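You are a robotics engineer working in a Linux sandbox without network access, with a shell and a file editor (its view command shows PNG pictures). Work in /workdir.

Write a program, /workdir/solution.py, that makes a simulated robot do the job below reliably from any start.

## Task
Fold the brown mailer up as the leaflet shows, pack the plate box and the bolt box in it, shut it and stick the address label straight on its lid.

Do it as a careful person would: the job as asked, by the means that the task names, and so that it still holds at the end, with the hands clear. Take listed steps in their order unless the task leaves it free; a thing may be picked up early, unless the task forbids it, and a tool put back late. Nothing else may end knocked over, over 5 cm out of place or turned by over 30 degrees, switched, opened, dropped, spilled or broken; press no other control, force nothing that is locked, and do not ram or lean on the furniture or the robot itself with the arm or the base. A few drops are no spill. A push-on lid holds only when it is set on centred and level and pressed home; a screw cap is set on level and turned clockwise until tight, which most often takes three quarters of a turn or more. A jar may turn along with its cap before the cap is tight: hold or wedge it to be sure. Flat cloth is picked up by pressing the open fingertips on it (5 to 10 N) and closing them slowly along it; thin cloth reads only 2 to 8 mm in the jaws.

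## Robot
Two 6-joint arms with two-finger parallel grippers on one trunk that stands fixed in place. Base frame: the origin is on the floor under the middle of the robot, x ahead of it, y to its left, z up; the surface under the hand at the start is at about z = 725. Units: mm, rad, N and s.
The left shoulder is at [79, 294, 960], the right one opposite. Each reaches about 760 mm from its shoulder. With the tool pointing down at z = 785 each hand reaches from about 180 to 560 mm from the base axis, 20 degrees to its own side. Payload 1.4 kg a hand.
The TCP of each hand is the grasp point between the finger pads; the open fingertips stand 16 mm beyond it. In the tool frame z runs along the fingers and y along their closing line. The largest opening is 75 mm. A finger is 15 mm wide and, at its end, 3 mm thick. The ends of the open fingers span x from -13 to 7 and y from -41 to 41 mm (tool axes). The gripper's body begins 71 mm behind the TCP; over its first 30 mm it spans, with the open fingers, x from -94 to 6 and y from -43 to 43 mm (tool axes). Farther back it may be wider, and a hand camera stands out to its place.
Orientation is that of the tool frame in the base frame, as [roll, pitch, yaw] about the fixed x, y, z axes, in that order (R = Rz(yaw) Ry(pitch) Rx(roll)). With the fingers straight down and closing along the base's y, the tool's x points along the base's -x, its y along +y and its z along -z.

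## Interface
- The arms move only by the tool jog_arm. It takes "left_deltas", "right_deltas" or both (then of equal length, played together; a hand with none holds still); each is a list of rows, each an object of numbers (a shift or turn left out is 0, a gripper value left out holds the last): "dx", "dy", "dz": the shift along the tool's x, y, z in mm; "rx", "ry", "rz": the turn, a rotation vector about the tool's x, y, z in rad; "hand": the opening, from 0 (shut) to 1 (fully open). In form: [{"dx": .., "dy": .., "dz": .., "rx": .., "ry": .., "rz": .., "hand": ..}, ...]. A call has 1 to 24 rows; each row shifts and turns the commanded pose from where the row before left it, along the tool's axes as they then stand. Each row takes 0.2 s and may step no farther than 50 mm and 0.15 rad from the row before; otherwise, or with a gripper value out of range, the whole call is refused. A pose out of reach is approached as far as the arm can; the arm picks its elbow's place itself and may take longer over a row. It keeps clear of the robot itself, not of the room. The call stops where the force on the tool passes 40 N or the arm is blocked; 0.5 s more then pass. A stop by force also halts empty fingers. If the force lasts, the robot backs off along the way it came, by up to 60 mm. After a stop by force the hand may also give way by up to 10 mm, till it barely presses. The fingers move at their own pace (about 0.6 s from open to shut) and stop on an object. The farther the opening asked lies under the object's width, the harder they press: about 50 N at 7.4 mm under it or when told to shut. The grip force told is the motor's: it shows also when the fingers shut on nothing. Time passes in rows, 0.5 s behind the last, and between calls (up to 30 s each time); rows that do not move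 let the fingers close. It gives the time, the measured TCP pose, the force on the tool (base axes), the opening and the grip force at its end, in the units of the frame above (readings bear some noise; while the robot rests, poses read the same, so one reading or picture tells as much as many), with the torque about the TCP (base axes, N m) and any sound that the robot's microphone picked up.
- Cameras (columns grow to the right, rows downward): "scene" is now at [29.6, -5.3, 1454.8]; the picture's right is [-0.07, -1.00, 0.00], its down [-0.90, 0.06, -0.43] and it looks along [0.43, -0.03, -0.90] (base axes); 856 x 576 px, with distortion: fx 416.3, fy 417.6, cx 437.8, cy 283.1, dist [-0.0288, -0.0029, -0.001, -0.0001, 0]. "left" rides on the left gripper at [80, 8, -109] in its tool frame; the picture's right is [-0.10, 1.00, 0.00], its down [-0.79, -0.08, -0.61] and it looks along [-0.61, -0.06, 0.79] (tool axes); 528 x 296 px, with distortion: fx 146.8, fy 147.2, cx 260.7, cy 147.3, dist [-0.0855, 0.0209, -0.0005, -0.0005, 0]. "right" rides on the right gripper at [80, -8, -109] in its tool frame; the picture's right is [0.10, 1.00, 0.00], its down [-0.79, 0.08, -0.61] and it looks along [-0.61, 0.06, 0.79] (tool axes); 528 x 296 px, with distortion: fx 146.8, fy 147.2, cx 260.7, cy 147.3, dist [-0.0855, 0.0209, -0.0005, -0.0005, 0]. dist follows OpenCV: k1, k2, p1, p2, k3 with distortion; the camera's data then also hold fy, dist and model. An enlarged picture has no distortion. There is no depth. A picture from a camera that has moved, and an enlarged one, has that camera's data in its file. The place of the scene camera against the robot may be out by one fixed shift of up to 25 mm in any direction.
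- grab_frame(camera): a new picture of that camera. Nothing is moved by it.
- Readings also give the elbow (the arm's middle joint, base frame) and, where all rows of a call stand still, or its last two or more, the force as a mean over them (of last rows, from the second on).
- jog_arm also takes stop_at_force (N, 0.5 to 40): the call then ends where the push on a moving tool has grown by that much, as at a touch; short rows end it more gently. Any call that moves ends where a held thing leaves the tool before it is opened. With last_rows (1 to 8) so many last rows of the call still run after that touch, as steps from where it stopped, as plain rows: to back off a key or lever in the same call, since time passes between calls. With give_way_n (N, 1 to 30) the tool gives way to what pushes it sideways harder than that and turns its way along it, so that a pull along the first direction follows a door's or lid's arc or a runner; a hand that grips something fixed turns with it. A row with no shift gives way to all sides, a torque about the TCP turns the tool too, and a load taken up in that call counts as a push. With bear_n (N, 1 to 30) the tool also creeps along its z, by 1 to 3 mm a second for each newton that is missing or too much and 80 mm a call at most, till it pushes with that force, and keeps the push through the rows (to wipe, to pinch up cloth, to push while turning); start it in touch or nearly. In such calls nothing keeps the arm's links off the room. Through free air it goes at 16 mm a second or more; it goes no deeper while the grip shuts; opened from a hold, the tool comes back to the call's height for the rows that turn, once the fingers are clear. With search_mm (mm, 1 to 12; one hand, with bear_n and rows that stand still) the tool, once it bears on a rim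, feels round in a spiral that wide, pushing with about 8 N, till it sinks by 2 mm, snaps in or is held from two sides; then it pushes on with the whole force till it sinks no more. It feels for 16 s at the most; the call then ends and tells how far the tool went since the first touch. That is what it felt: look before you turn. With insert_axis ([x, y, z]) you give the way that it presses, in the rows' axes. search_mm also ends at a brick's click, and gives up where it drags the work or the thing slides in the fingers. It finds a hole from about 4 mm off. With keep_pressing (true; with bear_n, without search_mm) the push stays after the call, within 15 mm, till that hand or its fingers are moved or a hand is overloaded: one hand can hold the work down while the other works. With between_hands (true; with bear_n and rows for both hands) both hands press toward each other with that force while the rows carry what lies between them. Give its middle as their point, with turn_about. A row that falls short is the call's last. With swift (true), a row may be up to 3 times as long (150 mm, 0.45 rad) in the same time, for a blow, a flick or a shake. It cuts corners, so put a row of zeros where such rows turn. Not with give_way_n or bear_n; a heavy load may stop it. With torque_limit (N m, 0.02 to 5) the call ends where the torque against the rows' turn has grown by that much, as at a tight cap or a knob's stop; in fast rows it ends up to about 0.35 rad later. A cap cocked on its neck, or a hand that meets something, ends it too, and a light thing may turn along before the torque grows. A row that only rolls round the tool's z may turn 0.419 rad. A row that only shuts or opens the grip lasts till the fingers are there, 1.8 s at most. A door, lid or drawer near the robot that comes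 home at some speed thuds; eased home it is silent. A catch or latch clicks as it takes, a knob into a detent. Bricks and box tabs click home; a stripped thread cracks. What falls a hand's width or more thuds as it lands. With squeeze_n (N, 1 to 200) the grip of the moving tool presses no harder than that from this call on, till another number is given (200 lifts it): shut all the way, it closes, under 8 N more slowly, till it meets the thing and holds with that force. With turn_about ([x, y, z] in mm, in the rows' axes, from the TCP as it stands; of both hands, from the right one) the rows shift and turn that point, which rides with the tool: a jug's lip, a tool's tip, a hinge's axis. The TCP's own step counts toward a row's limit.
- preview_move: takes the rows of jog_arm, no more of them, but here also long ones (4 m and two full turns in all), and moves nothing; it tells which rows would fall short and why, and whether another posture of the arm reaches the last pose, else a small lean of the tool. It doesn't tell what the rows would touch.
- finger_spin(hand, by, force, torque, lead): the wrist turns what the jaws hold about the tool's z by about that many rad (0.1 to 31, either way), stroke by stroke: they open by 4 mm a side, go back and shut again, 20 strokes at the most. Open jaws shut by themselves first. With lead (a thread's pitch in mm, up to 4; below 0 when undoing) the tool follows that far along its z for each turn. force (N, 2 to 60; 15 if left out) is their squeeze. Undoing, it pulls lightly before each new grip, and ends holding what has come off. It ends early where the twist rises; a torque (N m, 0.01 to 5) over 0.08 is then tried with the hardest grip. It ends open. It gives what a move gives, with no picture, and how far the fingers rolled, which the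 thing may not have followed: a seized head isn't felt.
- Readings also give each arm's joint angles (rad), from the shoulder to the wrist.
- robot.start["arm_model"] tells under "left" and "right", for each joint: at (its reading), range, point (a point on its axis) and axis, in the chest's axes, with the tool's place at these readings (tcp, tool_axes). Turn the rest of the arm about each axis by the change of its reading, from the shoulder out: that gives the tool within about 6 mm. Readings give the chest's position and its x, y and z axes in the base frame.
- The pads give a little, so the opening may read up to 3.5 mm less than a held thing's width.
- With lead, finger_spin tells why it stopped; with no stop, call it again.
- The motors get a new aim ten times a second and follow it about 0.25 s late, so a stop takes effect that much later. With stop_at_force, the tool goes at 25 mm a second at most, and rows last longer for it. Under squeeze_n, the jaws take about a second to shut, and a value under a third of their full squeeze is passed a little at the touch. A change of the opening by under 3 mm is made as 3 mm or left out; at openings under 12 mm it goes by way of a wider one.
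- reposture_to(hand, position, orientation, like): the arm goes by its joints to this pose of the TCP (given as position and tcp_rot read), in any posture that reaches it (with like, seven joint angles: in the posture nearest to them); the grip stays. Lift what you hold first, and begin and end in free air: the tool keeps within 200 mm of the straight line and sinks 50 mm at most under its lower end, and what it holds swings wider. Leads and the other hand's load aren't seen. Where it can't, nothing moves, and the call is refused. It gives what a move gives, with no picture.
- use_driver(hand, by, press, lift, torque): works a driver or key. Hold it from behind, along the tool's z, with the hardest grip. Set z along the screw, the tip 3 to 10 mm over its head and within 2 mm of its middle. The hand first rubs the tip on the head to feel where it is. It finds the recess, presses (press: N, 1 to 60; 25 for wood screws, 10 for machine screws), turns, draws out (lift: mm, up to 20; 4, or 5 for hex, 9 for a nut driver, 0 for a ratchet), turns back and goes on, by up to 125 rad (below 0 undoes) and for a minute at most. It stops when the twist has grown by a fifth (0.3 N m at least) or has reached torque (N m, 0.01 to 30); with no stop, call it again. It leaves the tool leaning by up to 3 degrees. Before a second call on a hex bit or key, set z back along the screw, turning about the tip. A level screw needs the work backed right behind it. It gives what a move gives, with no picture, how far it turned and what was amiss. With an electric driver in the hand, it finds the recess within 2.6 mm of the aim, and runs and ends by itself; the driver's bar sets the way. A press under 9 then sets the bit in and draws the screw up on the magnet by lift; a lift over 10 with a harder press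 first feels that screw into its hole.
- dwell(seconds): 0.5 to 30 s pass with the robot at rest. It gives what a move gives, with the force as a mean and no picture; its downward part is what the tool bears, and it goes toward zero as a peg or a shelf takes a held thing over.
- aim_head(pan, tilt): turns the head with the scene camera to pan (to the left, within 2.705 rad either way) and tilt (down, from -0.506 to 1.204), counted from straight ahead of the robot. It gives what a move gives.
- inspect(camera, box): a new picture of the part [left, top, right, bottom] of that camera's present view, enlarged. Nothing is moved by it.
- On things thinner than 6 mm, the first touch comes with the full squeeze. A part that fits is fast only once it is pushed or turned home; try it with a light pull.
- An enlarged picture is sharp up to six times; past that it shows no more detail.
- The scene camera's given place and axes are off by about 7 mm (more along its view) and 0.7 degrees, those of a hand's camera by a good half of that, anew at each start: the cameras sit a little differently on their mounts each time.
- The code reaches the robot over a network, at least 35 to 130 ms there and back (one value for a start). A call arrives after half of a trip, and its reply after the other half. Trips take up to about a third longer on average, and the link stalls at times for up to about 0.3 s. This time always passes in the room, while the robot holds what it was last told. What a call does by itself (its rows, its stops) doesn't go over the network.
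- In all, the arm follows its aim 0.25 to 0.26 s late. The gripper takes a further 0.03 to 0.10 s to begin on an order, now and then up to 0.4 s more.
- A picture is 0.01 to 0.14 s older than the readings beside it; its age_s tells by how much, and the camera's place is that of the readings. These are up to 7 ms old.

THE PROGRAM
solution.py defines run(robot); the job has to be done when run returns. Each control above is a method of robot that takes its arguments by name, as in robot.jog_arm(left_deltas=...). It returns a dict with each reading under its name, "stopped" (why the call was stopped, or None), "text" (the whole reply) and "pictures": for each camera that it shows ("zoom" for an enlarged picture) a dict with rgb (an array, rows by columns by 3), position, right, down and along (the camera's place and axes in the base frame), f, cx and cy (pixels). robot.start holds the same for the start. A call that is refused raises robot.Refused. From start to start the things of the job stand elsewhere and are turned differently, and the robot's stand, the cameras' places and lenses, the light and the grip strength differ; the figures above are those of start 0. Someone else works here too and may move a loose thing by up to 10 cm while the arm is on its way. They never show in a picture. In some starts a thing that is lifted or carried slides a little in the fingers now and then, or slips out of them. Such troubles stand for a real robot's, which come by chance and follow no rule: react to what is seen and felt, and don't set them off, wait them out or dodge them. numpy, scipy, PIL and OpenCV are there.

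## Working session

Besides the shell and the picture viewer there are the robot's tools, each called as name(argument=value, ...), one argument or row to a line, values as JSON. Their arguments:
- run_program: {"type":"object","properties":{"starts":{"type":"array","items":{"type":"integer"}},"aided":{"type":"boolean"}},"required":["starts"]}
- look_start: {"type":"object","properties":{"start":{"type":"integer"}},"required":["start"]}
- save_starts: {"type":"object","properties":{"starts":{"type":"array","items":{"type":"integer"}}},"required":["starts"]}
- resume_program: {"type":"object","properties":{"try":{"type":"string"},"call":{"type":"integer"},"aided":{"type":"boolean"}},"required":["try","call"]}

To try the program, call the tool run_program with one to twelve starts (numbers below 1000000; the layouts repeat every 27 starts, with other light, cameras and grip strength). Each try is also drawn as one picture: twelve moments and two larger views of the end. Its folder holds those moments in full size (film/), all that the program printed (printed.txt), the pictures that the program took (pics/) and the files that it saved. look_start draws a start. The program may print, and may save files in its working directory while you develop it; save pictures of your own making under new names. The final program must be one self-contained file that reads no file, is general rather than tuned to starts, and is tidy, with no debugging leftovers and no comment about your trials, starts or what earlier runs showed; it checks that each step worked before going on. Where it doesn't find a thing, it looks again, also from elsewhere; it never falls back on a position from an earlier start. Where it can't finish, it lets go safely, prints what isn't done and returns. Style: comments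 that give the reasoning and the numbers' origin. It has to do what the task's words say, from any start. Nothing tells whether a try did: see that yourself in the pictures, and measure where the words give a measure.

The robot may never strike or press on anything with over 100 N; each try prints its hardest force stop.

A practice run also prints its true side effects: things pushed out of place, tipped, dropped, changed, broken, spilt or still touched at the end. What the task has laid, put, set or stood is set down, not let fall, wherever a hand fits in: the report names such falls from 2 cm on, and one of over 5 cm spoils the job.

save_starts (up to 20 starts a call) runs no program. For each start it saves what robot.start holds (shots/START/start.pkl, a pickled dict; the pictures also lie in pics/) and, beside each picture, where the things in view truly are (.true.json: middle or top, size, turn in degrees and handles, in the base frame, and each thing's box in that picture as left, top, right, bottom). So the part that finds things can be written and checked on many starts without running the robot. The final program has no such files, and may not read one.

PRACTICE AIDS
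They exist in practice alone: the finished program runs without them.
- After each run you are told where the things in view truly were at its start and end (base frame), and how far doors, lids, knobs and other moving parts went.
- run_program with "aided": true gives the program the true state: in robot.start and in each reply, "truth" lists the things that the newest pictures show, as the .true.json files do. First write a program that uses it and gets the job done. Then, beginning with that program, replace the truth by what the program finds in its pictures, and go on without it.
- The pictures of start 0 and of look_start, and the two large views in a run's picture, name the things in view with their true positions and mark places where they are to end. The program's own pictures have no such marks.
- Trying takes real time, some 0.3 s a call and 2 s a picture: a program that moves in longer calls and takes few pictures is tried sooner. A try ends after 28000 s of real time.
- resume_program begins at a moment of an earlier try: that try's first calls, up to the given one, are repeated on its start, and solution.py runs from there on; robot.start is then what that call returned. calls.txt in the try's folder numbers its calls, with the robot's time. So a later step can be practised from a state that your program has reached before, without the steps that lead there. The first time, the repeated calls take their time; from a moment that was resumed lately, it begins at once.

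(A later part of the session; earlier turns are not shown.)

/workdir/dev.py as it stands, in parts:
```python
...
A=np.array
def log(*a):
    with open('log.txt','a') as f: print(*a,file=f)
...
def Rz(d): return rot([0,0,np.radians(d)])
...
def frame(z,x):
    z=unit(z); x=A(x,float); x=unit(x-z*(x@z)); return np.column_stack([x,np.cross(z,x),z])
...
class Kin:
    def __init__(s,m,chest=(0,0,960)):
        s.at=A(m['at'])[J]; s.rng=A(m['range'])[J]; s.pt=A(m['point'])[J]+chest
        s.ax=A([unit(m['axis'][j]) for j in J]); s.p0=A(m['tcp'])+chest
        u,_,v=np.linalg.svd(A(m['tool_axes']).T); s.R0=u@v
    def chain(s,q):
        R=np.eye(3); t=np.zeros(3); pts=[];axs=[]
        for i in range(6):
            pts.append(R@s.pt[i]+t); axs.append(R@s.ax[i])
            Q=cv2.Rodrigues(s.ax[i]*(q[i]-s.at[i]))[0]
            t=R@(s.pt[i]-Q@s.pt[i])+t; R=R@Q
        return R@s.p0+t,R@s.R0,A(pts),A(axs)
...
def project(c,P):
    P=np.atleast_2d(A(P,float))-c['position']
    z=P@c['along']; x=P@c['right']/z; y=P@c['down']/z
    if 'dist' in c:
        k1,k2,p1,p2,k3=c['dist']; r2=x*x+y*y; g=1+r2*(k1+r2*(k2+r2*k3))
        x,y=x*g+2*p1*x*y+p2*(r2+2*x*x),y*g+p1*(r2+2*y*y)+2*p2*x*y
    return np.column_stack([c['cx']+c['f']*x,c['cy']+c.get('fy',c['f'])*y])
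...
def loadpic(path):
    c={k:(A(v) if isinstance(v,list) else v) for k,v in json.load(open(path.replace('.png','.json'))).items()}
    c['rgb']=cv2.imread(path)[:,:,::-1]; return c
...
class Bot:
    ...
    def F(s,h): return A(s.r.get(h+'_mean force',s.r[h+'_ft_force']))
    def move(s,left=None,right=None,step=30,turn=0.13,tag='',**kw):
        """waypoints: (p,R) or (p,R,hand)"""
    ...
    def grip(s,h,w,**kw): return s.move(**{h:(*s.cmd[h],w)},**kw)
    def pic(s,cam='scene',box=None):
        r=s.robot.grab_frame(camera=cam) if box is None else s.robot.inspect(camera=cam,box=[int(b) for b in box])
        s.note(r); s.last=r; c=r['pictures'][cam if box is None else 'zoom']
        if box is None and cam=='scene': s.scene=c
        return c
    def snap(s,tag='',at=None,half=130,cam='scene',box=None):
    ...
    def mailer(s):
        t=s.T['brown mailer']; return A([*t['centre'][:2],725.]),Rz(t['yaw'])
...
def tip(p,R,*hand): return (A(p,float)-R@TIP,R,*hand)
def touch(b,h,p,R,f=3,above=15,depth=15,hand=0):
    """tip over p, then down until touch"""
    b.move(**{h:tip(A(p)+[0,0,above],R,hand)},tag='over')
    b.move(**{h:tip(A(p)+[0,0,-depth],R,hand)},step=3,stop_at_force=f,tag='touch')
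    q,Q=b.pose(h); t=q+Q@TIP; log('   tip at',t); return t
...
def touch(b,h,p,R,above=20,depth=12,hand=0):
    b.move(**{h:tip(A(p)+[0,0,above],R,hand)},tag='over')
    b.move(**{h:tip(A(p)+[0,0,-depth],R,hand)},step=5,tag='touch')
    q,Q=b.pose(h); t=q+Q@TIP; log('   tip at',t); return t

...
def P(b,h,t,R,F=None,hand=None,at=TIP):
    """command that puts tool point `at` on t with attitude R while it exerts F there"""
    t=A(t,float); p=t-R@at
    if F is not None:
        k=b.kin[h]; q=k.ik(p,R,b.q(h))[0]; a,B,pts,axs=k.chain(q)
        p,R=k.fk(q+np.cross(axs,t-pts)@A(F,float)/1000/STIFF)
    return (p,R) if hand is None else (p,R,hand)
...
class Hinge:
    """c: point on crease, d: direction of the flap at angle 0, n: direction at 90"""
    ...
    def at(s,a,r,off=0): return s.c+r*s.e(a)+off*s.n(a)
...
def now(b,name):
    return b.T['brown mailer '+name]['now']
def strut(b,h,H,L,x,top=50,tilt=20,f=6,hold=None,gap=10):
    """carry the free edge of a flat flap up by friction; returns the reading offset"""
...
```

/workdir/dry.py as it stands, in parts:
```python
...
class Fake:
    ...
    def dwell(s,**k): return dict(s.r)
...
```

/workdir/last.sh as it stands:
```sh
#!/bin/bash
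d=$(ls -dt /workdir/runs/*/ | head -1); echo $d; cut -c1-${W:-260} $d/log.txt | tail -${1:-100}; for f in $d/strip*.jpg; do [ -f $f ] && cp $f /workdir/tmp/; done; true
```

```bash
cd /workdir; ./last.sh
```

```text
/workdir/runs/026_start10/
2s  l [305.3 160.8 833.1] e[ 2.3 -0.2  2.1] F[-0.1  0.1  0.4] w75 r [304.1 -48.2 785.4] e[1.1 0.8 4.4] F[0.4 0.4 1.6] w0
3s over r [303.1 -48.5 767.4] e[0.1 0.5 3.4] F[0.4 0.6 0.9] w0
4s touch r [303.6 -48.4 744.5] e[0.9 1.5 4.3] F[0.6 0.1 1.2] w0
   tip at [302.6 -48.3 728.5] want [302. -49. 728.]
6s  r [303.6 -49.4 742.2] e[10.1 24.2 41.6] F[-1.4  0.2 23.5] w0
7s over l [305.9 157.1 776.3] e[ 2.9 -2.2  3.1] F[-1.3  0.7  0.3] w75
9s touch l [304.8 157.7 755.3] e[ 2.2 -2.4  5.4] F[-0.3  0.5  4.2] w75
   tip at [303.9 188.4 727.1] want [302. 190. 725.]
11s push l [302.5 138.2 751.3] e[-0.5 22.9 -1. ] F[-1.   7.1  6.6] w75
13s ease l [302.6 138.1 751.8] e[-0.4 22.8 -7.5] F[-0.1  5.9  2.1] w75
   edge off -8.555751705399643 z 2.1070279877382063
18s strut l [303.  129.1 789.4] e[-3.6 24.1 -9.3] F[-0.4  6.1  3.2] w75
  SNAP 0 strut Lfe=36 | [394.0, 21.0, 727.0] yaw -90.0 tilt 0
20s back l [303.8 161.5 788.3] e[ 0.8 -2.6 -1.1] F[-0.1 -1.2  0.2] w75
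  SNAP 1 rel Lfe=14 | [394.0, 21.0, 727.0] yaw -90.0 tilt 0
22s  l [303.6 136.9 773.2] e[ 0.6  1.8 -1.8] F[ 1.7  1.9 -0.2] w75
  SNAP 2 under Lfe=27 | [394.0, 21.0, 727.0] yaw -90.0 tilt 0
24s  l [303.9 148.3 763.2] e[ 0.9 -4.1  5.3] F[-2.6 -0.8  2.6] w2
24s  l [303.9 148.1 763.3] e[ 0.9 -4.3  5.4] F[-1.9  0.1  2.4] w2
  SNAP 3 pinch Lfe=52 | [394.0, 21.0, 727.0] yaw -90.0 tilt 0
27s  r [ 304.1 -145.8  842.4] e[ 0.5  2.5 -2.1] F[2.2 1.7 0. ] w0
  SNAP 4 50 Lfe=52 | [394.0, 21.0, 727.0] yaw -90.0 tilt 0
  SNAP 5 rel 50 0 Lfe=26 | [394.0, 20.0, 727.0] yaw -90.0 tilt 0
  SNAP 6 70 Lfe=69 | [402.0, 16.0, 727.0] yaw -87.0 tilt 0
  SNAP 7 rel 70 0 Lfe=34 | [403.0, 12.0, 727.0] yaw -87.0 tilt 0
  SNAP 8 90 FRONT=-2 Lfe=93 | [405.0, 21.0, 728.0] yaw -87.0 tilt 0
  SNAP 9 rel 90 0 Lfe=47 | [407.0, 11.0, 727.0] yaw -85.0 tilt 0
  SNAP 10 90 Lfe=93 | [406.0, 19.0, 727.0] yaw -85.0 tilt 0
  SNAP 11 rel 90 30 Lfe=54 | [407.0, 15.0, 727.0] yaw -84.0 tilt 0
  SNAP 12 110 FRONT=-1 Lfe=113 | [407.0, 24.0, 728.0] yaw -85.0 tilt 1
  SNAP 13 rel 110 0 Lfe=60 | [406.0, 18.0, 727.0] yaw -84.0 tilt 0
  SNAP 14 130 FRONT=-2 Lfe=131 Rfe=1 Rout=1 | [413.0, 19.0, 732.0] yaw -87.0 tilt 2
  SNAP 15 rel 130 0 Lfe=68 Rfe=1 | [407.0, 22.0, 727.0] yaw -86.0 tilt 0
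  SNAP 16 130 FRONT=-2 Lfe=131 Rfe=1 Rout=1 | [413.0, 22.0, 733.0] yaw -89.0 tilt 2
  SNAP 17 rel 130 30 Lfe=78 Rfe=1 | [409.0, 25.0, 727.0] yaw -88.0 tilt 0
  SNAP 18 130 FRONT=-1 Lfe=131 Rfe=1 Rout=1 | [417.0, 25.0, 732.0] yaw -90.0 tilt 2
  SNAP 19 rel 130 0 Lfe=78 Rfe=1 | [413.0, 28.0, 727.0] yaw -90.0 tilt 0
```

```bash
cd /workdir
tail -5 runs/026_start10/calls.txt | cut -c1-200
cat > solution.py <<'E'
import sys; sys.path.insert(0,'/workdir')
from dev import *
def run(robot):
    b=Bot(robot); b.pic('left'); b.pic(); o,M=b.mailer(); W=lambda x,y,z=0:o+M@A([x,y,z],float)
    S=lambda n:b.snap(n,at=W(-100,-70,20),half=80)
    Y=-92; b.verbose=False
    h=Hinge(W(-105,Y,1.5),-M[:,0]); X=-M[:,1]
    G=lambda a,w,r=25: tip(h.at(a,r),h.R(a,X),w)
    a0=80
    for a,wait in ((130,1),(130,2),(130,4)):
        b.move(left=[G(k,0) for k in np.linspace(a0,a,8)],step=12); S(f'{a}')
        for i in range(wait): robot.dwell(seconds=30)
        b.move(left=[G(k,0) for k in np.linspace(a,100,4)]+[G(95,1,35)]*3,step=12); S(f'rel {a} {wait}')
        if wait==4: break
        o,M=b.mailer(); h=Hinge(W(-105,Y,1.5),-M[:,0]); X=-M[:,1]
        a0=max(50,now(b,'left front ear')); b.move(left=G(a0,1)); b.grip('left',0)
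    robot.dwell(seconds=30); S('30s'); robot.dwell(seconds=30); S('60s')
    o,M=b.mailer(); h=Hinge(W(-105,Y,1.5),-M[:,0]); X=-M[:,1]
    RR=frame([0,0,-1],M@[0,-1,0])
    b.move(left=G(90,1,70)); b.move(left=tip(h.at(40,70),h.R(80,X),0))
    th=touch(b,'right',W(90,-20,3),RR,depth=2,f=1); b.move(right=b.P('right',th,RR,[0,0,-20]),step=10)
    R=h.R(75,X)
    for a1,a2 in ((50,140),(140,160),(160,175),(175,186)):
        b.move(left=[tip(h.at(a,42,-5),R) for a in np.linspace(a1,a2,10)],step=8); S(f'push {a2}'); log(b.F('left'))
    b.move(left=[tip(h.at(a,42,-5),R) for a in np.linspace(170,60,10)],step=8); S('rel')
    for a in (70,50,30):
        b.move(left=[tip(h.at(70,90),R),tip(h.at(130,70),R),tip(h.at(130,40),R)]+[tip(h.at(k,40,5),R) for k in np.linspace(130,a,8)],step=15); S(f'back {a}')
        b.move(left=[tip(h.at(k,40,5),R) for k in np.linspace(a,130,8)]+[tip(h.at(130,80),R)],step=15); S('rel')
E
```

```text
65 148.0 s inspect
66 150.5 s jog_arm
67 150.6 s inspect
68 151.7 s jog_arm
69 152.9 s jog_arm
```

resume_program(
  try="026_start10",
  call=69,
  aided=true,
)

```text
start 10: the program ran to its end; ended at 500 s after 56 calls; force stops 0; side effects: kit box is still touched; picture: runs/027_start10/film.png
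truly, at the start (base frame, mm): brown mailer middle [394.0, 21.0, 726.0], turned -90.0 degrees; plate box middle [336.0, 366.0, 735.0], turned -179.0 degrees; brown mailer inside top [398.0, 21.0, 728.0], turned -90.0 degrees; bolt box middle [536.0, 351.0, 734.0], turned 176.0 degrees; address label middle [570.0, -256.0, 800.0], turned -124.0 degrees; brown mailer left inner wall middle [394.0, 230.0, 726.0], turned to 0.0 degrees (shut 90.0, open 0.0); brown mailer left wall top middle [394.0, 196.0, 726.0], turned to 0.0 degrees (shut 90.0, open 0.0); brown mailer left outer wall middle [394.0, 161.0, 726.0], turned to 0.0 degrees (shut 90.0, open 0.0); brown mailer right front ear middle [302.0, -111.0, 726.0], turned to -0.0 degrees (shut 90.0, open 0.0); brown mailer front wall middle [301.0, 21.0, 726.0], turned to 0.0 degrees (shut 90.0, open 0.0); brown mailer left front ear middle [302.0, 153.0, 726.0], turned to -0.0 degrees (shut 90.0, open 0.0); brown mailer left back ear middle [486.0, 153.0, 726.0], turned to 0.0 degrees (shut 90.0, open 0.0); brown mailer right outer wall middle [394.0, -119.0, 726.0], turned to 0.0 degrees (shut 90.0, open 0.0); brown mailer right wall top middle [393.0, -154.0, 726.0], turned to 0.0 degrees (shut 90.0, open 0.0); brown mailer right inner wall middle [393.0, -188.0, 726.0], turned to 0.0 degrees (shut 90.0, open 0.0); brown mailer right back ear middle [485.0, -112.0, 726.0], turned to 0.0 degrees (shut 90.0, open 0.0)
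truly, at the end (base frame, mm): brown mailer middle [419.0, 59.0, 726.0], turned -93.0 degrees; plate box middle [336.0, 366.0, 735.0], turned -179.0 degrees; brown mailer inside top [423.0, 58.0, 728.0], turned -93.0 degrees; bolt box middle [536.0, 351.0, 734.0], turned 176.0 degrees; address label middle [570.0, -256.0, 800.0], turned -124.0 degrees; brown mailer right outer wall middle [411.0, -81.0, 727.0], turned to 0.6 degrees (shut 90.0, open 0.0); brown mailer left front ear middle [334.0, 180.0, 751.0], turned to 64.5 degrees (shut 90.0, open 0.0); brown mailer right wall top middle [408.0, -116.0, 727.0], turned to 0.4 degrees (shut 90.0, open 0.0); brown mailer right front ear middle [319.0, -68.0, 727.0], turned to 1.3 degrees (shut 90.0, open 0.0); brown mailer front wall middle [326.0, 64.0, 726.0], turned to 0.0 degrees (shut 90.0, open 0.0); brown mailer right back ear middle [503.0, -79.0, 727.0], turned to 1.1 degrees (shut 90.0, open 0.0); brown mailer right inner wall middle [406.0, -150.0, 728.0], turned to 0.2 degrees (shut 90.0, open 0.0); brown mailer left outer wall middle [427.0, 198.0, 726.0], turned to -0.0 degrees (shut 90.0, open 0.0); brown mailer back wall middle [512.0, 53.0, 726.0], turned to -0.0 degrees (shut 90.0, open 0.0); brown mailer left wall top middle [429.0, 233.0, 727.0], turned to 0.1 degrees (shut 90.0, open 0.0); brown mailer left inner wall middle [431.0, 267.0, 727.0], turned to 0.1 degrees (shut 90.0, open 0.0)
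truly, parts that move: brown mailer left inner wall turns from 90 (shut) to 0 (open) degrees: 0 at the start, 0 to 0.2 on the way, 0.1 at the end; brown mailer left wall top turns from 90 (shut) to 0 (open) degrees: 0 at the start, 0 to 0.1 on the way, 0.1 at the end; brown mailer left outer wall turns from 90 (shut) to 0 (open) degrees: 0 at the start, -0.1 to 0.1 on the way, -0 at the end; brown mailer right front ear turns from 90 (shut) to 0 (open) degrees: -0 at the start, -0 to 1.4 on the way, 1.3 at the end; brown mailer front wall turns from 90 (shut) to 0 (open) degrees: 0 at the start, -2.2 to 0.8 on the way, 0 at the end; brown mailer left front ear turns from 90 (shut) to 0 (open) degrees: -0 at the start, -0 to 172 on the way, 64.5 at the end; brown mailer left back ear turns from 90 (shut) to 0 (open) degrees: 0 at the start, 0 to 0 on the way, 0 at the end; brown mailer right outer wall turns from 90 (shut) to 0 (open) degrees: 0 at the start, 0 to 1.5 on the way, 0.6 at the end
```

```bash
cd /workdir; ./last.sh
```

```text
/workdir/runs/027_start10/
  SNAP 0 130 FRONT=-1 Lfe=131 Rfe=1 Rout=2 | [419.0, 39.0, 733.0] yaw -92.0 tilt 2
  SNAP 1 rel 130 1 Lfe=78 Rfe=1 | [414.0, 43.0, 727.0] yaw -91.0 tilt 0
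  SNAP 2 130 FRONT=-1 Lfe=131 Rfe=1 Rout=1 | [422.0, 48.0, 732.0] yaw -93.0 tilt 2
  SNAP 3 rel 130 2 Lfe=78 Rfe=1 | [417.0, 51.0, 727.0] yaw -92.0 tilt 0
  SNAP 4 130 Lfe=131 Rfe=1 Rout=1 | [423.0, 55.0, 732.0] yaw -95.0 tilt 2
  SNAP 5 rel 130 4 Lfe=78 Rfe=1 | [419.0, 59.0, 727.0] yaw -93.0 tilt 0
  SNAP 6 30s Lfe=78 Rfe=1 | [419.0, 59.0, 727.0] yaw -93.0 tilt 0
  SNAP 7 60s Lfe=78 Rfe=1 | [419.0, 59.0, 727.0] yaw -93.0 tilt 0
   tip at [396.3 -32.6 728.9] want [394.3 -29.8 728. ]
  SNAP 8 push 140 Lfe=123 Rbe=1 Rfe=1 | [419.0, 59.0, 726.0] yaw -93.0 tilt 0
[-1.4  0.3  1.1]
  SNAP 9 push 160 Lfe=148 Rbe=1 Rfe=1 | [419.0, 59.0, 726.0] yaw -93.0 tilt 0
[0.  1.2 0.4]
  SNAP 10 push 175 Lfe=167 Rbe=1 Rfe=1 | [419.0, 59.0, 726.0] yaw -93.0 tilt 0
[-0.5  0.4  0. ]
  SNAP 11 push 186 Lfe=172 Rbe=1 Rfe=1 | [419.0, 59.0, 726.0] yaw -93.0 tilt 0
[-1.7  1.6  5.3]
  SNAP 12 rel Lfe=100 Rbe=1 Rfe=1 | [419.0, 59.0, 726.0] yaw -93.0 tilt 0
  SNAP 13 back 70 Lfe=64 Rbe=1 Rfe=1 | [419.0, 59.0, 726.0] yaw -93.0 tilt 0
  SNAP 14 rel Lfe=80 Rbe=1 Rfe=1 | [419.0, 59.0, 726.0] yaw -93.0 tilt 0
  SNAP 15 back 50 Lfe=49 Rbe=1 Rfe=1 | [419.0, 59.0, 726.0] yaw -93.0 tilt 0
  SNAP 16 rel Lfe=78 Rbe=1 Rfe=1 | [419.0, 59.0, 726.0] yaw -93.0 tilt 0
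  SNAP 17 back 30 Lfe=34 Rbe=1 Rfe=1 | [419.0, 59.0, 726.0] yaw -93.0 tilt 0
  SNAP 18 rel Lfe=64 Rbe=1 Rfe=1 | [419.0, 59.0, 726.0] yaw -93.0 tilt 0
```

```bash
cd /workdir
python3 - <<'E'
from dev import *
s=pickle.load(open('shots/10/start.pkl','rb')); m=s['arm_model']['left']
k=Kin(m); p,R,pts,axs=k.chain(k.at)
print('at',np.round(k.at,2)); print(np.round(k.rng,2).tolist())
print('tool-frame joint pts',(pts-p)@R); print(np.round(axs@R,2).tolist())
p,R,pts,axs=k.chain(np.zeros(6)); print('zero',p,R); print(pts); print(np.round(axs,2).tolist())
k=Kin(s['arm_model']['right']); p,R,pts,axs=k.chain(np.zeros(6)); print('zero R',p,R); print(pts); print(np.round(axs,2).tolist())
print(s.keys())
E
```

```text
at [0.  0.3 1.6 1.2 1.6 0. ]
[[-2.58, 3.02], [-1.54, 2.06], [0.03, 3.05], [-1.54, 1.54], [0.03, 3.11], [-2.06, 2.06]]
tool-frame joint pts [[ 307.1    3.8   19.2]
 [ 286.9    3.7  -21.6]
 [ 206.1    3.8 -272.9]
 [ -44.     0.3 -240.3]
 [ -83.5   -0.5 -166.3]
 [ -44.    -0.  -131. ]]
[[0.0, -0.0, 1.0], [-0.01, 1.0, 0.0], [-0.01, 1.0, 0.0], [-0.01, 1.0, 0.0], [-1.0, -0.01, 0.0], [-0.0, -0.0, -1.0]]
zero [  64.   133.7 1542.9] [[ 1.  0.  0.]
 [ 0. -0. -1.]
 [-0.  1. -0.]]
[[  60.   300.   919.1]
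 [  80.   300.   960. ]
 [  80.   299.9 1224. ]
 [  20.1  299.9 1469. ]
 [ -19.5  300.  1543. ]
 [  20.   264.7 1542.9]]
[[0.0, 0.0, -1.0], [-0.0, 1.0, 0.0], [-0.0, 1.0, 0.0], [-0.0, 1.0, 0.0], [-1.0, -0.0, 0.0], [-0.0, 1.0, -0.0]]
zero R [  63.8 -133.6 1543. ] [[ 1.  0.  0.]
 [-0. -0.  1.]
 [ 0. -1. -0.]]
[[  60.  -300.   919.1]
 [  80.  -300.   960. ]
 [  80.  -300.  1223.9]
 [  19.8 -300.  1469. ]
 [ -19.7 -299.9 1543. ]
 [  19.9 -264.7 1543.1]]
[[0.0, 0.0, 1.0], [0.0, 1.0, 0.0], [0.0, 1.0, 0.0], [0.0, 1.0, -0.0], [1.0, -0.0, 0.0], [0.0, 1.0, -0.0]]
dict_keys(['stopped', 'text', 'time_s', 'left_position', 'left_tcp_rot', 'left_ft_force', 'left_wrist_torque', 'left_gripper_width', 'left_gripper_force', 'left_joint angles', 'left_elbow', 'right_position', 'right_tcp_rot', 'right_ft_force', 'right_wrist_torque', 'right_gripper_width', 'right_gripper_force', 'right_joint angles', 'right_elbow', 'chest position', 'chest axes', 'head pan, tilt', 'pictures', 'arm_model'])
```

```bash
cd /workdir; ls runs/003_start16/pics runs/004_start16/pics runs/005_start16/pics | grep -v json | tr '\n' ' '; ls tmp
```

```text
runs/003_start16/pics: 000_left.png 000_right.png 000_scene.png 001_zoom.png 002_zoom.png 003_zoom.png 004_zoom.png 005_zoom.png 006_zoom.png 007_zoom.png  runs/004_start16/pics: 000_left.png 000_right.png 000_scene.png 028_left.png 029_zoom.png 032_left.png 035_scene.png 037_scene.png  runs/005_start16/pics: 000_left.png 000_right.png 000_scene.png a.jpg
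a.png
dry
m1.png
m2.png
maps.jpg
s.jpg
strip0.jpg
strip1.jpg
strip2.jpg
```

```bash
mkdir -p /workdir/src /workdir/old; cd /workdir; cp solution.py old/exp_ear.py; cat > src/a_base.py <<'E'
import cv2
import numpy as np
from scipy.spatial.transform import Rotation

UP = np.array([0.0, 0.0, 1.0])
HANDS = ("left", "right")
OTHER = {"left": "right", "right": "left"}
# The sign of the mailer's x on each hand's side (x runs to the robot's right, y to the lid).
SIDE = {"left": -1, "right": 1}


class GiveUp(Exception):
    """The job cannot go on; the text says what is not done."""


class Blocked(Exception):
    """A move ended before its last row."""


# ---------------------------------------------------------------- geometry

def vec(*v):
    return np.array(v, float)


def unit(v):
    return v / np.linalg.norm(v, axis=-1, keepdims=True)


def turn(rotvec):
    return cv2.Rodrigues(np.asarray(rotvec, float))[0]


def rotvec(R):
    return Rotation.from_matrix(R).as_rotvec()


def sin(deg):
    return np.sin(np.radians(deg))


def cos(deg):
    return np.cos(np.radians(deg))


def wrap(deg):
    return (deg + 180) % 360 - 180


def yawed(deg):
    return turn(UP * np.radians(deg))


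def axes(z, x):
    """The tool attitude with its fingers along z and its camera side as near to x as can be."""
    z = unit(np.asarray(z, float))
    x = unit(x - z * (x @ z))
    return np.column_stack([x, np.cross(z, x), z])


def pointing(azimuth, tilt, camera):
    """Fingers `tilt` degrees off straight down towards `azimuth`, the camera on the side `camera`."""
    return axes(vec(cos(azimuth) * sin(tilt), sin(azimuth) * sin(tilt), -cos(tilt)),
                vec(cos(camera), sin(camera), 0))


class Frame:
    """A place on the table: an origin and a turn about the vertical."""

    def __init__(self, origin, yaw):
        self.origin, self.yaw, self.R = np.asarray(origin, float), float(yaw), yawed(yaw)

    def __call__(self, *p):
        return self.origin + np.asarray(p[0] if len(p) == 1 else p, float) @ self.R.T

    def local(self, p):
        return (np.asarray(p, float) - self.origin) @ self.R


# ---------------------------------------------------------------- the arms

# The middle of the shut fingertips in the tool frame (task sheet: 16 mm beyond the TCP).
TIP = vec(1, 0, 16)
OPEN = 75.0


def fingertip(R, towards, opening=OPEN):
    """The tool point at the tip of that finger which lies towards the given direction."""
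    return TIP + vec(0, np.sign(R[:, 1] @ towards) * (opening / 2 + 1), 0)


class Aim:
    """A waypoint: tool point `at` on `point` with attitude R, exerting `force` there."""

    def __init__(self, point, R, opening=None, force=None, at=TIP):
        self.point, self.R, self.opening, self.at = np.asarray(point, float), R, opening, at
        self.force = None if force is None else np.asarray(force, float)

    @property
    def tcp(self):
        return self.point - self.R @ self.at

    def moved(self, shift, opening=None, force=None):
        return Aim(self.point + shift, self.R, self.opening if opening is None else opening, force, self.at)

    def placed(self, frame):
        """The same waypoint, given in `frame`, in base coordinates."""
        force = None if self.force is None else frame.R @ self.force
        return Aim(frame(self.point), frame.R @ self.R, self.opening, force, self.at)


class Arm:
    """Kinematics of one arm, with its link lengths taken from robot.start["arm_model"]."""

    JOINTS = [0, 1, 3, 4, 5, 6]       # the third of the seven readings is no joint and stays 0
    # N m per rad: the torque read over how far each joint stays behind its command.
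    STIFFNESS = vec(80, 80, 80, 10, 10, 10)

    def __init__(self, model, chest):
        pick = lambda key: np.array(model[key], float)[self.JOINTS]
        self.rest, self.range = pick("at"), pick("range")
        self.points, self.axes = pick("point") + chest, unit(pick("axis"))
        self.tcp = np.array(model["tcp"]) + chest
        u, _, v = np.linalg.svd(np.array(model["tool_axes"]).T)
        self.R = u @ v
        # With all joints at zero the arm stands upright, which lays its lengths bare.
        p, R, pts, axs = self.chain(np.zeros(6))
        self.sign = -np.sign(axs[0, 2])
        self.foot, self.shoulder = pts[0], pts[1]
        self.upper = np.linalg.norm(pts[2] - pts[1])
        fore = pts[3] - pts[2]
        self.fore, self.crank = np.linalg.norm(fore), np.arctan2(fore[0], fore[2])
        wrist = vec(pts[5, 0], pts[4, 1], pts[4, 2])
        self.neck, self.wrist = np.linalg.norm(wrist - pts[3]), R.T @ (wrist - p)

    def chain(self, q):
        R, t, pts, axs = np.eye(3), np.zeros(3), [], []
        for point, axis, angle in zip(self.points, self.axes, q - self.rest):
            pts.append(R @ point + t)
            axs.append(R @ axis)
            Q = turn(axis * angle)
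            t, R = R @ (point - Q @ point) + t, R @ Q
        return R @ self.tcp + t, R @ self.R, np.array(pts), np.array(axs)

    def solve(self, p, R):
        """Joint angles for TCP poses (any leading shape), their least distance from a limit
        (negative if out of reach), and the places of elbow, wrist pitch joint and wrist."""
        dot = lambda a, b: (a * b).sum(-1)
        wrist = p + R @ self.wrist
        azimuth = np.arctan2(wrist[..., 1] - self.foot[1], wrist[..., 0] - self.foot[0])
        out = np.stack([np.cos(azimuth), np.sin(azimuth), 0 * azimuth], -1)
        across = np.cross(UP, out)
        z, x = R[..., 2], R[..., 0]
        pitch = np.arctan2(dot(z, out), z[..., 2]) % (2 * np.pi)
        neck = np.sin(pitch)[..., None] * out + np.cos(pitch)[..., None] * UP
        joint = wrist - self.neck * neck
        shoulder = vec(*self.foot[:2], self.shoulder[2]) + (self.shoulder[0] - self.foot[0]) * out
        r, h = dot(joint - shoulder, out), (joint - shoulder)[..., 2]
        bend = (r * r + h * h - self.upper ** 2 - self.fore ** 2) / (2 * self.upper * self.fore)
        gamma = np.arccos(np.clip(bend, -1, 1))
        q2 = np.arctan2(r, h) - np.arctan2(self.fore * np.sin(gamma), self.upper + self.fore * np.cos(gamma))
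        q3 = gamma - self.crank
        x0 = np.cos(pitch)[..., None] * out - np.sin(pitch)[..., None] * UP
        q = np.stack([-self.sign * azimuth, q2, q3, pitch - q2 - q3,
                      np.arccos(np.clip(-self.sign * dot(z, across), -1, 1)),
                      -self.sign * np.arctan2(dot(np.cross(x0, x), z), dot(x0, x))], -1)
        margin = np.minimum(q - self.range[:, 0], self.range[:, 1] - q).min(-1)
        # A nearly stretched elbow counts as a limit too: there the arm cannot push along itself.
        margin = np.minimum(margin, 3 * (0.94 - bend))
        elbow = shoulder + self.upper * (np.sin(q2)[..., None] * out + np.cos(q2)[..., None] * UP)
        return q, margin, np.stack([shoulder, elbow, joint, wrist], -2)

    def command(self, aim):
        """The pose to command so that the soft joints, once bent, give the aim's force."""
        if aim.force is None:
            return aim.tcp, aim.R
        q = self.solve(aim.tcp, aim.R)[0]
        p0, R0, pts, axs = self.chain(q)
        torque = np.cross(axs, aim.point - pts) @ aim.force / 1000
        p1, R1 = self.chain(q + torque / self.STIFFNESS)[:2]
        return aim.tcp + p1 - p0, R1 @ R0.T @ aim.R


def hand_balls(opening):
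    """Balls (x, y, z, radius; tool frame) that fill fingers, slide, motor and camera."""
    finger = [(1, 1, 13, 3), (-4, 3, 0, 6), (-2, 4, -15, 7), (-20, 4, -12, 6), (-2, 7, -32, 9),
              (-22, 7, -32, 9), (-42, 6, -32, 8)]
    balls = [(x, s * (opening / 2 + y), z, r) for x, y, z, r in finger for s in (-1, 1)]
    balls += [(x, s * (opening / 2 + 10), -58, 13) for x in (-6, -32, -58, -85) for s in (-1, 1)]
    balls += [(x, y, -86, 20) for x in (-12, -44, -76) for y in (-26, 0, 26)]
    balls += [(-44, 0, -120, 34), (-44, 0, -166, 40), (10, 0, -127, 9), (35, 0, -127, 9),
              (60, 0, -127, 9), (86, 0, -126, 22)]
    return np.array(balls, float)


def arm_balls(arm, p, R, opening):
    """Centres (leading shape of p, ball, 3) and radii of the balls that fill a whole arm."""
    hand = hand_balls(opening)
    joints = arm.solve(p, R)[2]
    t = np.linspace(0.2, 1, 5)[:, None]
    links = [joints[..., i, None, :] * (1 - t) + joints[..., i + 1, None, :] * t for i in (0, 1)]
    centres = p[..., None, :] + hand[:, :3] @ np.swapaxes(R, -1, -2)
    return np.concatenate([centres] + links, -2), np.r_[hand[:, 3], np.full(10, 45.0)]


def gap(a, b):
    """The least distance between two sets of balls."""
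    distance = np.linalg.norm(a[0][..., :, None, :] - b[0][..., None, :, :], axis=-1)
    return (distance - a[1][:, None] - b[1]).min((-1, -2))
E
python3 - <<'E'
import pickle,sys; sys.path.insert(0,'src')
from a_base import *
np.set_printoptions(precision=3,suppress=True)
for n in (10,3):
  s=pickle.load(open(f'shots/{n}/start.pkl','rb'))
  for h in HANDS:
    a=Arm(s['arm_model'][h],np.array(s['chest position']))
    rng=np.random.default_rng(0); err=[]
    for i in range(200):
        q=a.rest*0+vec(0,.5,1.6,.6,1.57,0)+rng.uniform(-1,1,6)*vec(1,.5,.5,.8,1.2,1.9)
        p,R=a.chain(q)[:2]; q2,m,_=a.solve(p,R); p2,R2=a.chain(q2)[:2]; err.append([np.linalg.norm(p2-p),abs(q2-q).max()])
    print(n,h,np.median(err,0),np.percentile(err,90,0),a.upper,a.fore,a.crank,a.neck,a.wrist,s['chest position'],s['head pan, tilt'])
E
```

```text
10 left [0.065 0.001] [0.103 0.001] 263.99168547512994 252.21024959346897 -0.23995047785583826 73.99403669238148 [ -44.031    0.042 -166.306] [-0.0, 0.1, 960.1] [0.035, 0.951]
10 right [0.071 0.   ] [0.129 0.001] 263.9384966237399 252.30784767818866 -0.24066357292921994 74.062214448011 [ -43.946   -0.017 -166.312] [-0.0, 0.1, 960.1] [0.035, 0.951]
3 left [0.105 0.   ] [0.149 0.001] 263.9676305913284 252.20335049320806 -0.24042808545608013 74.0033860297138 [ -44.037   -0.001 -166.285] [0.1, -0.1, 960.1] [-0.115, 1.14]
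3 right [0.031 0.   ] [0.045 0.   ] 264.00532191605515 252.28797038305296 -0.2402142311321056 74.01759713455601 [ -44.041   -0.034 -166.275] [0.1, -0.1, 960.1] [-0.115, 1.14]
```

```bash
cd /workdir; ls runs/003_start16 runs/003_start16/pics | head -30; cat runs/003_start16/calls.txt | head -12; python3 - <<'E'
from dev import *
import glob
ims=[cv2.resize(cv2.imread(f),(400,270)) for f in sorted(glob.glob('runs/003_start16/pics/00[1-7]_zoom.png'))]
ims.append(ims[0]*0); cv2.imwrite('tmp/a.jpg',np.vstack([np.hstack(ims[:4]),np.hstack(ims[4:])]))
E
```

```text
runs/003_start16:
blank.png
calls.txt
film
film.png
label.png
leaf.png
leaf1.png
leaf2.png
leaf3.png
leaf4.png
pics
printed.txt
solution.py

runs/003_start16/pics:
000_left.json
000_left.png
000_right.json
000_right.png
000_scene.json
000_scene.png
001_zoom.json
001_zoom.png
002_zoom.json
002_zoom.png
003_zoom.json
003_zoom.png
004_zoom.json
004_zoom.png
1 0.1 s inspect
2 0.2 s inspect
3 0.3 s inspect
4 0.5 s inspect
5 0.6 s inspect
6 0.8 s inspect
7 0.9 s inspect
8 1.7 s jog_arm
9 1.8 s preview_move
10 2.9 s dwell
11 4.1 s aim_head
```

View /workdir/tmp/a.jpg

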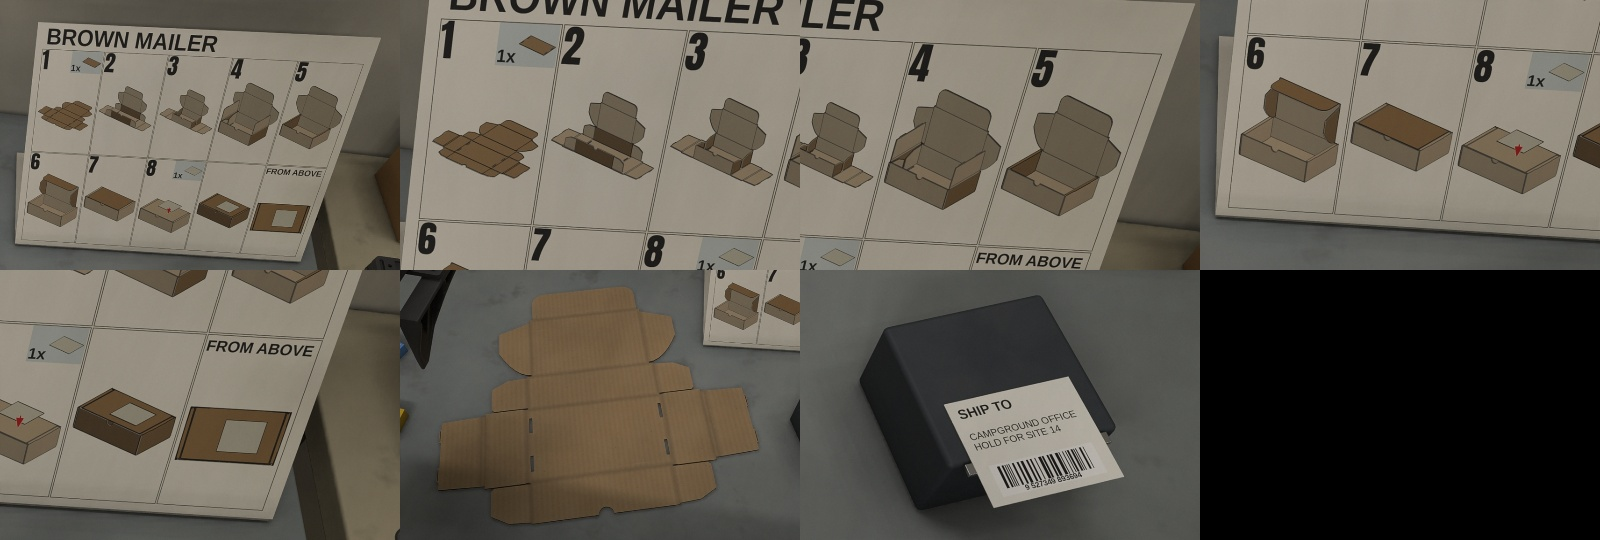

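```bash
cd /workdir; python3 - <<'E'
from dev import *
import glob
c=loadpic('runs/003_start16/pics/006_zoom.png')
T={t['name']:t for f in glob.glob(f'shots/16/pics/*.true.json') for t in json.load(open(f))['things']}
t=T['brown mailer']; print(t)
for k,v in T.items():
    if 'pivot' in v: print(k,np.round(Rz(t['yaw']).T@(A(v['pivot'])-t['centre']),1),np.round(Rz(t['yaw']).T@(A(v['centre'])-t['centre']),1))
s=2.6
X,Y=np.meshgrid(np.arange(-270,270,1/s),np.arange(320,-150,-1/s))
P=A(t['centre'])+np.c_[X.ravel(),Y.ravel(),np.full(X.size,2)]@Rz(t['yaw']).T
uv=project(c,P).astype('f4').reshape(*X.shape,2)
im=cv2.remap(np.ascontiguousarray(c['rgb'][:,:,::-1]),uv,None,cv2.INTER_CUBIC)
im=(255*np.clip(im/170.,0,1)**0.9).astype('uint8')
for v in range(-260,321,20):
    x=int((v+270)*s); y=int((320-v)*s)
    cv2.line(im,(x,0),(x,12),(255,255,0),1); cv2.putText(im,str(v),(x-14,26),0,.4,(255,255,0),1)
    cv2.line(im,(0,y),(12,y),(255,255,0),1); cv2.putText(im,str(v),(14,y+4),0,.4,(255,255,0),1)
    for w in range(-260,321,20): cv2.circle(im,(x,int((320-w)*s)),1,(255,255,0),-1)
cv2.imwrite('tmp/a.jpg',im)
E
```

```text
{'name': 'brown mailer', 'centre': [406.0, 136.0, 726.0], 'size': [216.0, 123.0, 3.0], 'yaw': -72.0, 'tilt': 0, 'foot_top_z': [725.0, 728.0], 'box': [167, 82, 249, 147]}
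brown mailer left inner wall [-177.4    0.9    0. ] [-209.     0.6    0. ]
brown mailer left wall top [-171.1    0.9    0. ] [-174.3    0.9    0. ]
brown mailer left outer wall [-108.2    0.4    0. ] [-139.8    0.2    0. ]
brown mailer left front ear [-104.9  -93.1    0. ] [-132.8  -91.5    0. ]
brown mailer left back ear [-104.1   93.8    0. ] [-131.9   92.3    0. ]
brown mailer front wall [ -0.2 -62.    0. ] [  0.4 -92.7   0. ]
brown mailer left lid wing [-95.9 183.6   0. ] [-119.4  186.     0. ]
brown mailer back wall [ 1.1 61.7  0. ] [ 0.9 93.3  0. ]
brown mailer right inner wall [178.4  -1.2   0. ] [210.   -0.9   0. ]
brown mailer lid [  1.6 124.6   0. ] [  1.1 184.7   0. ]
```

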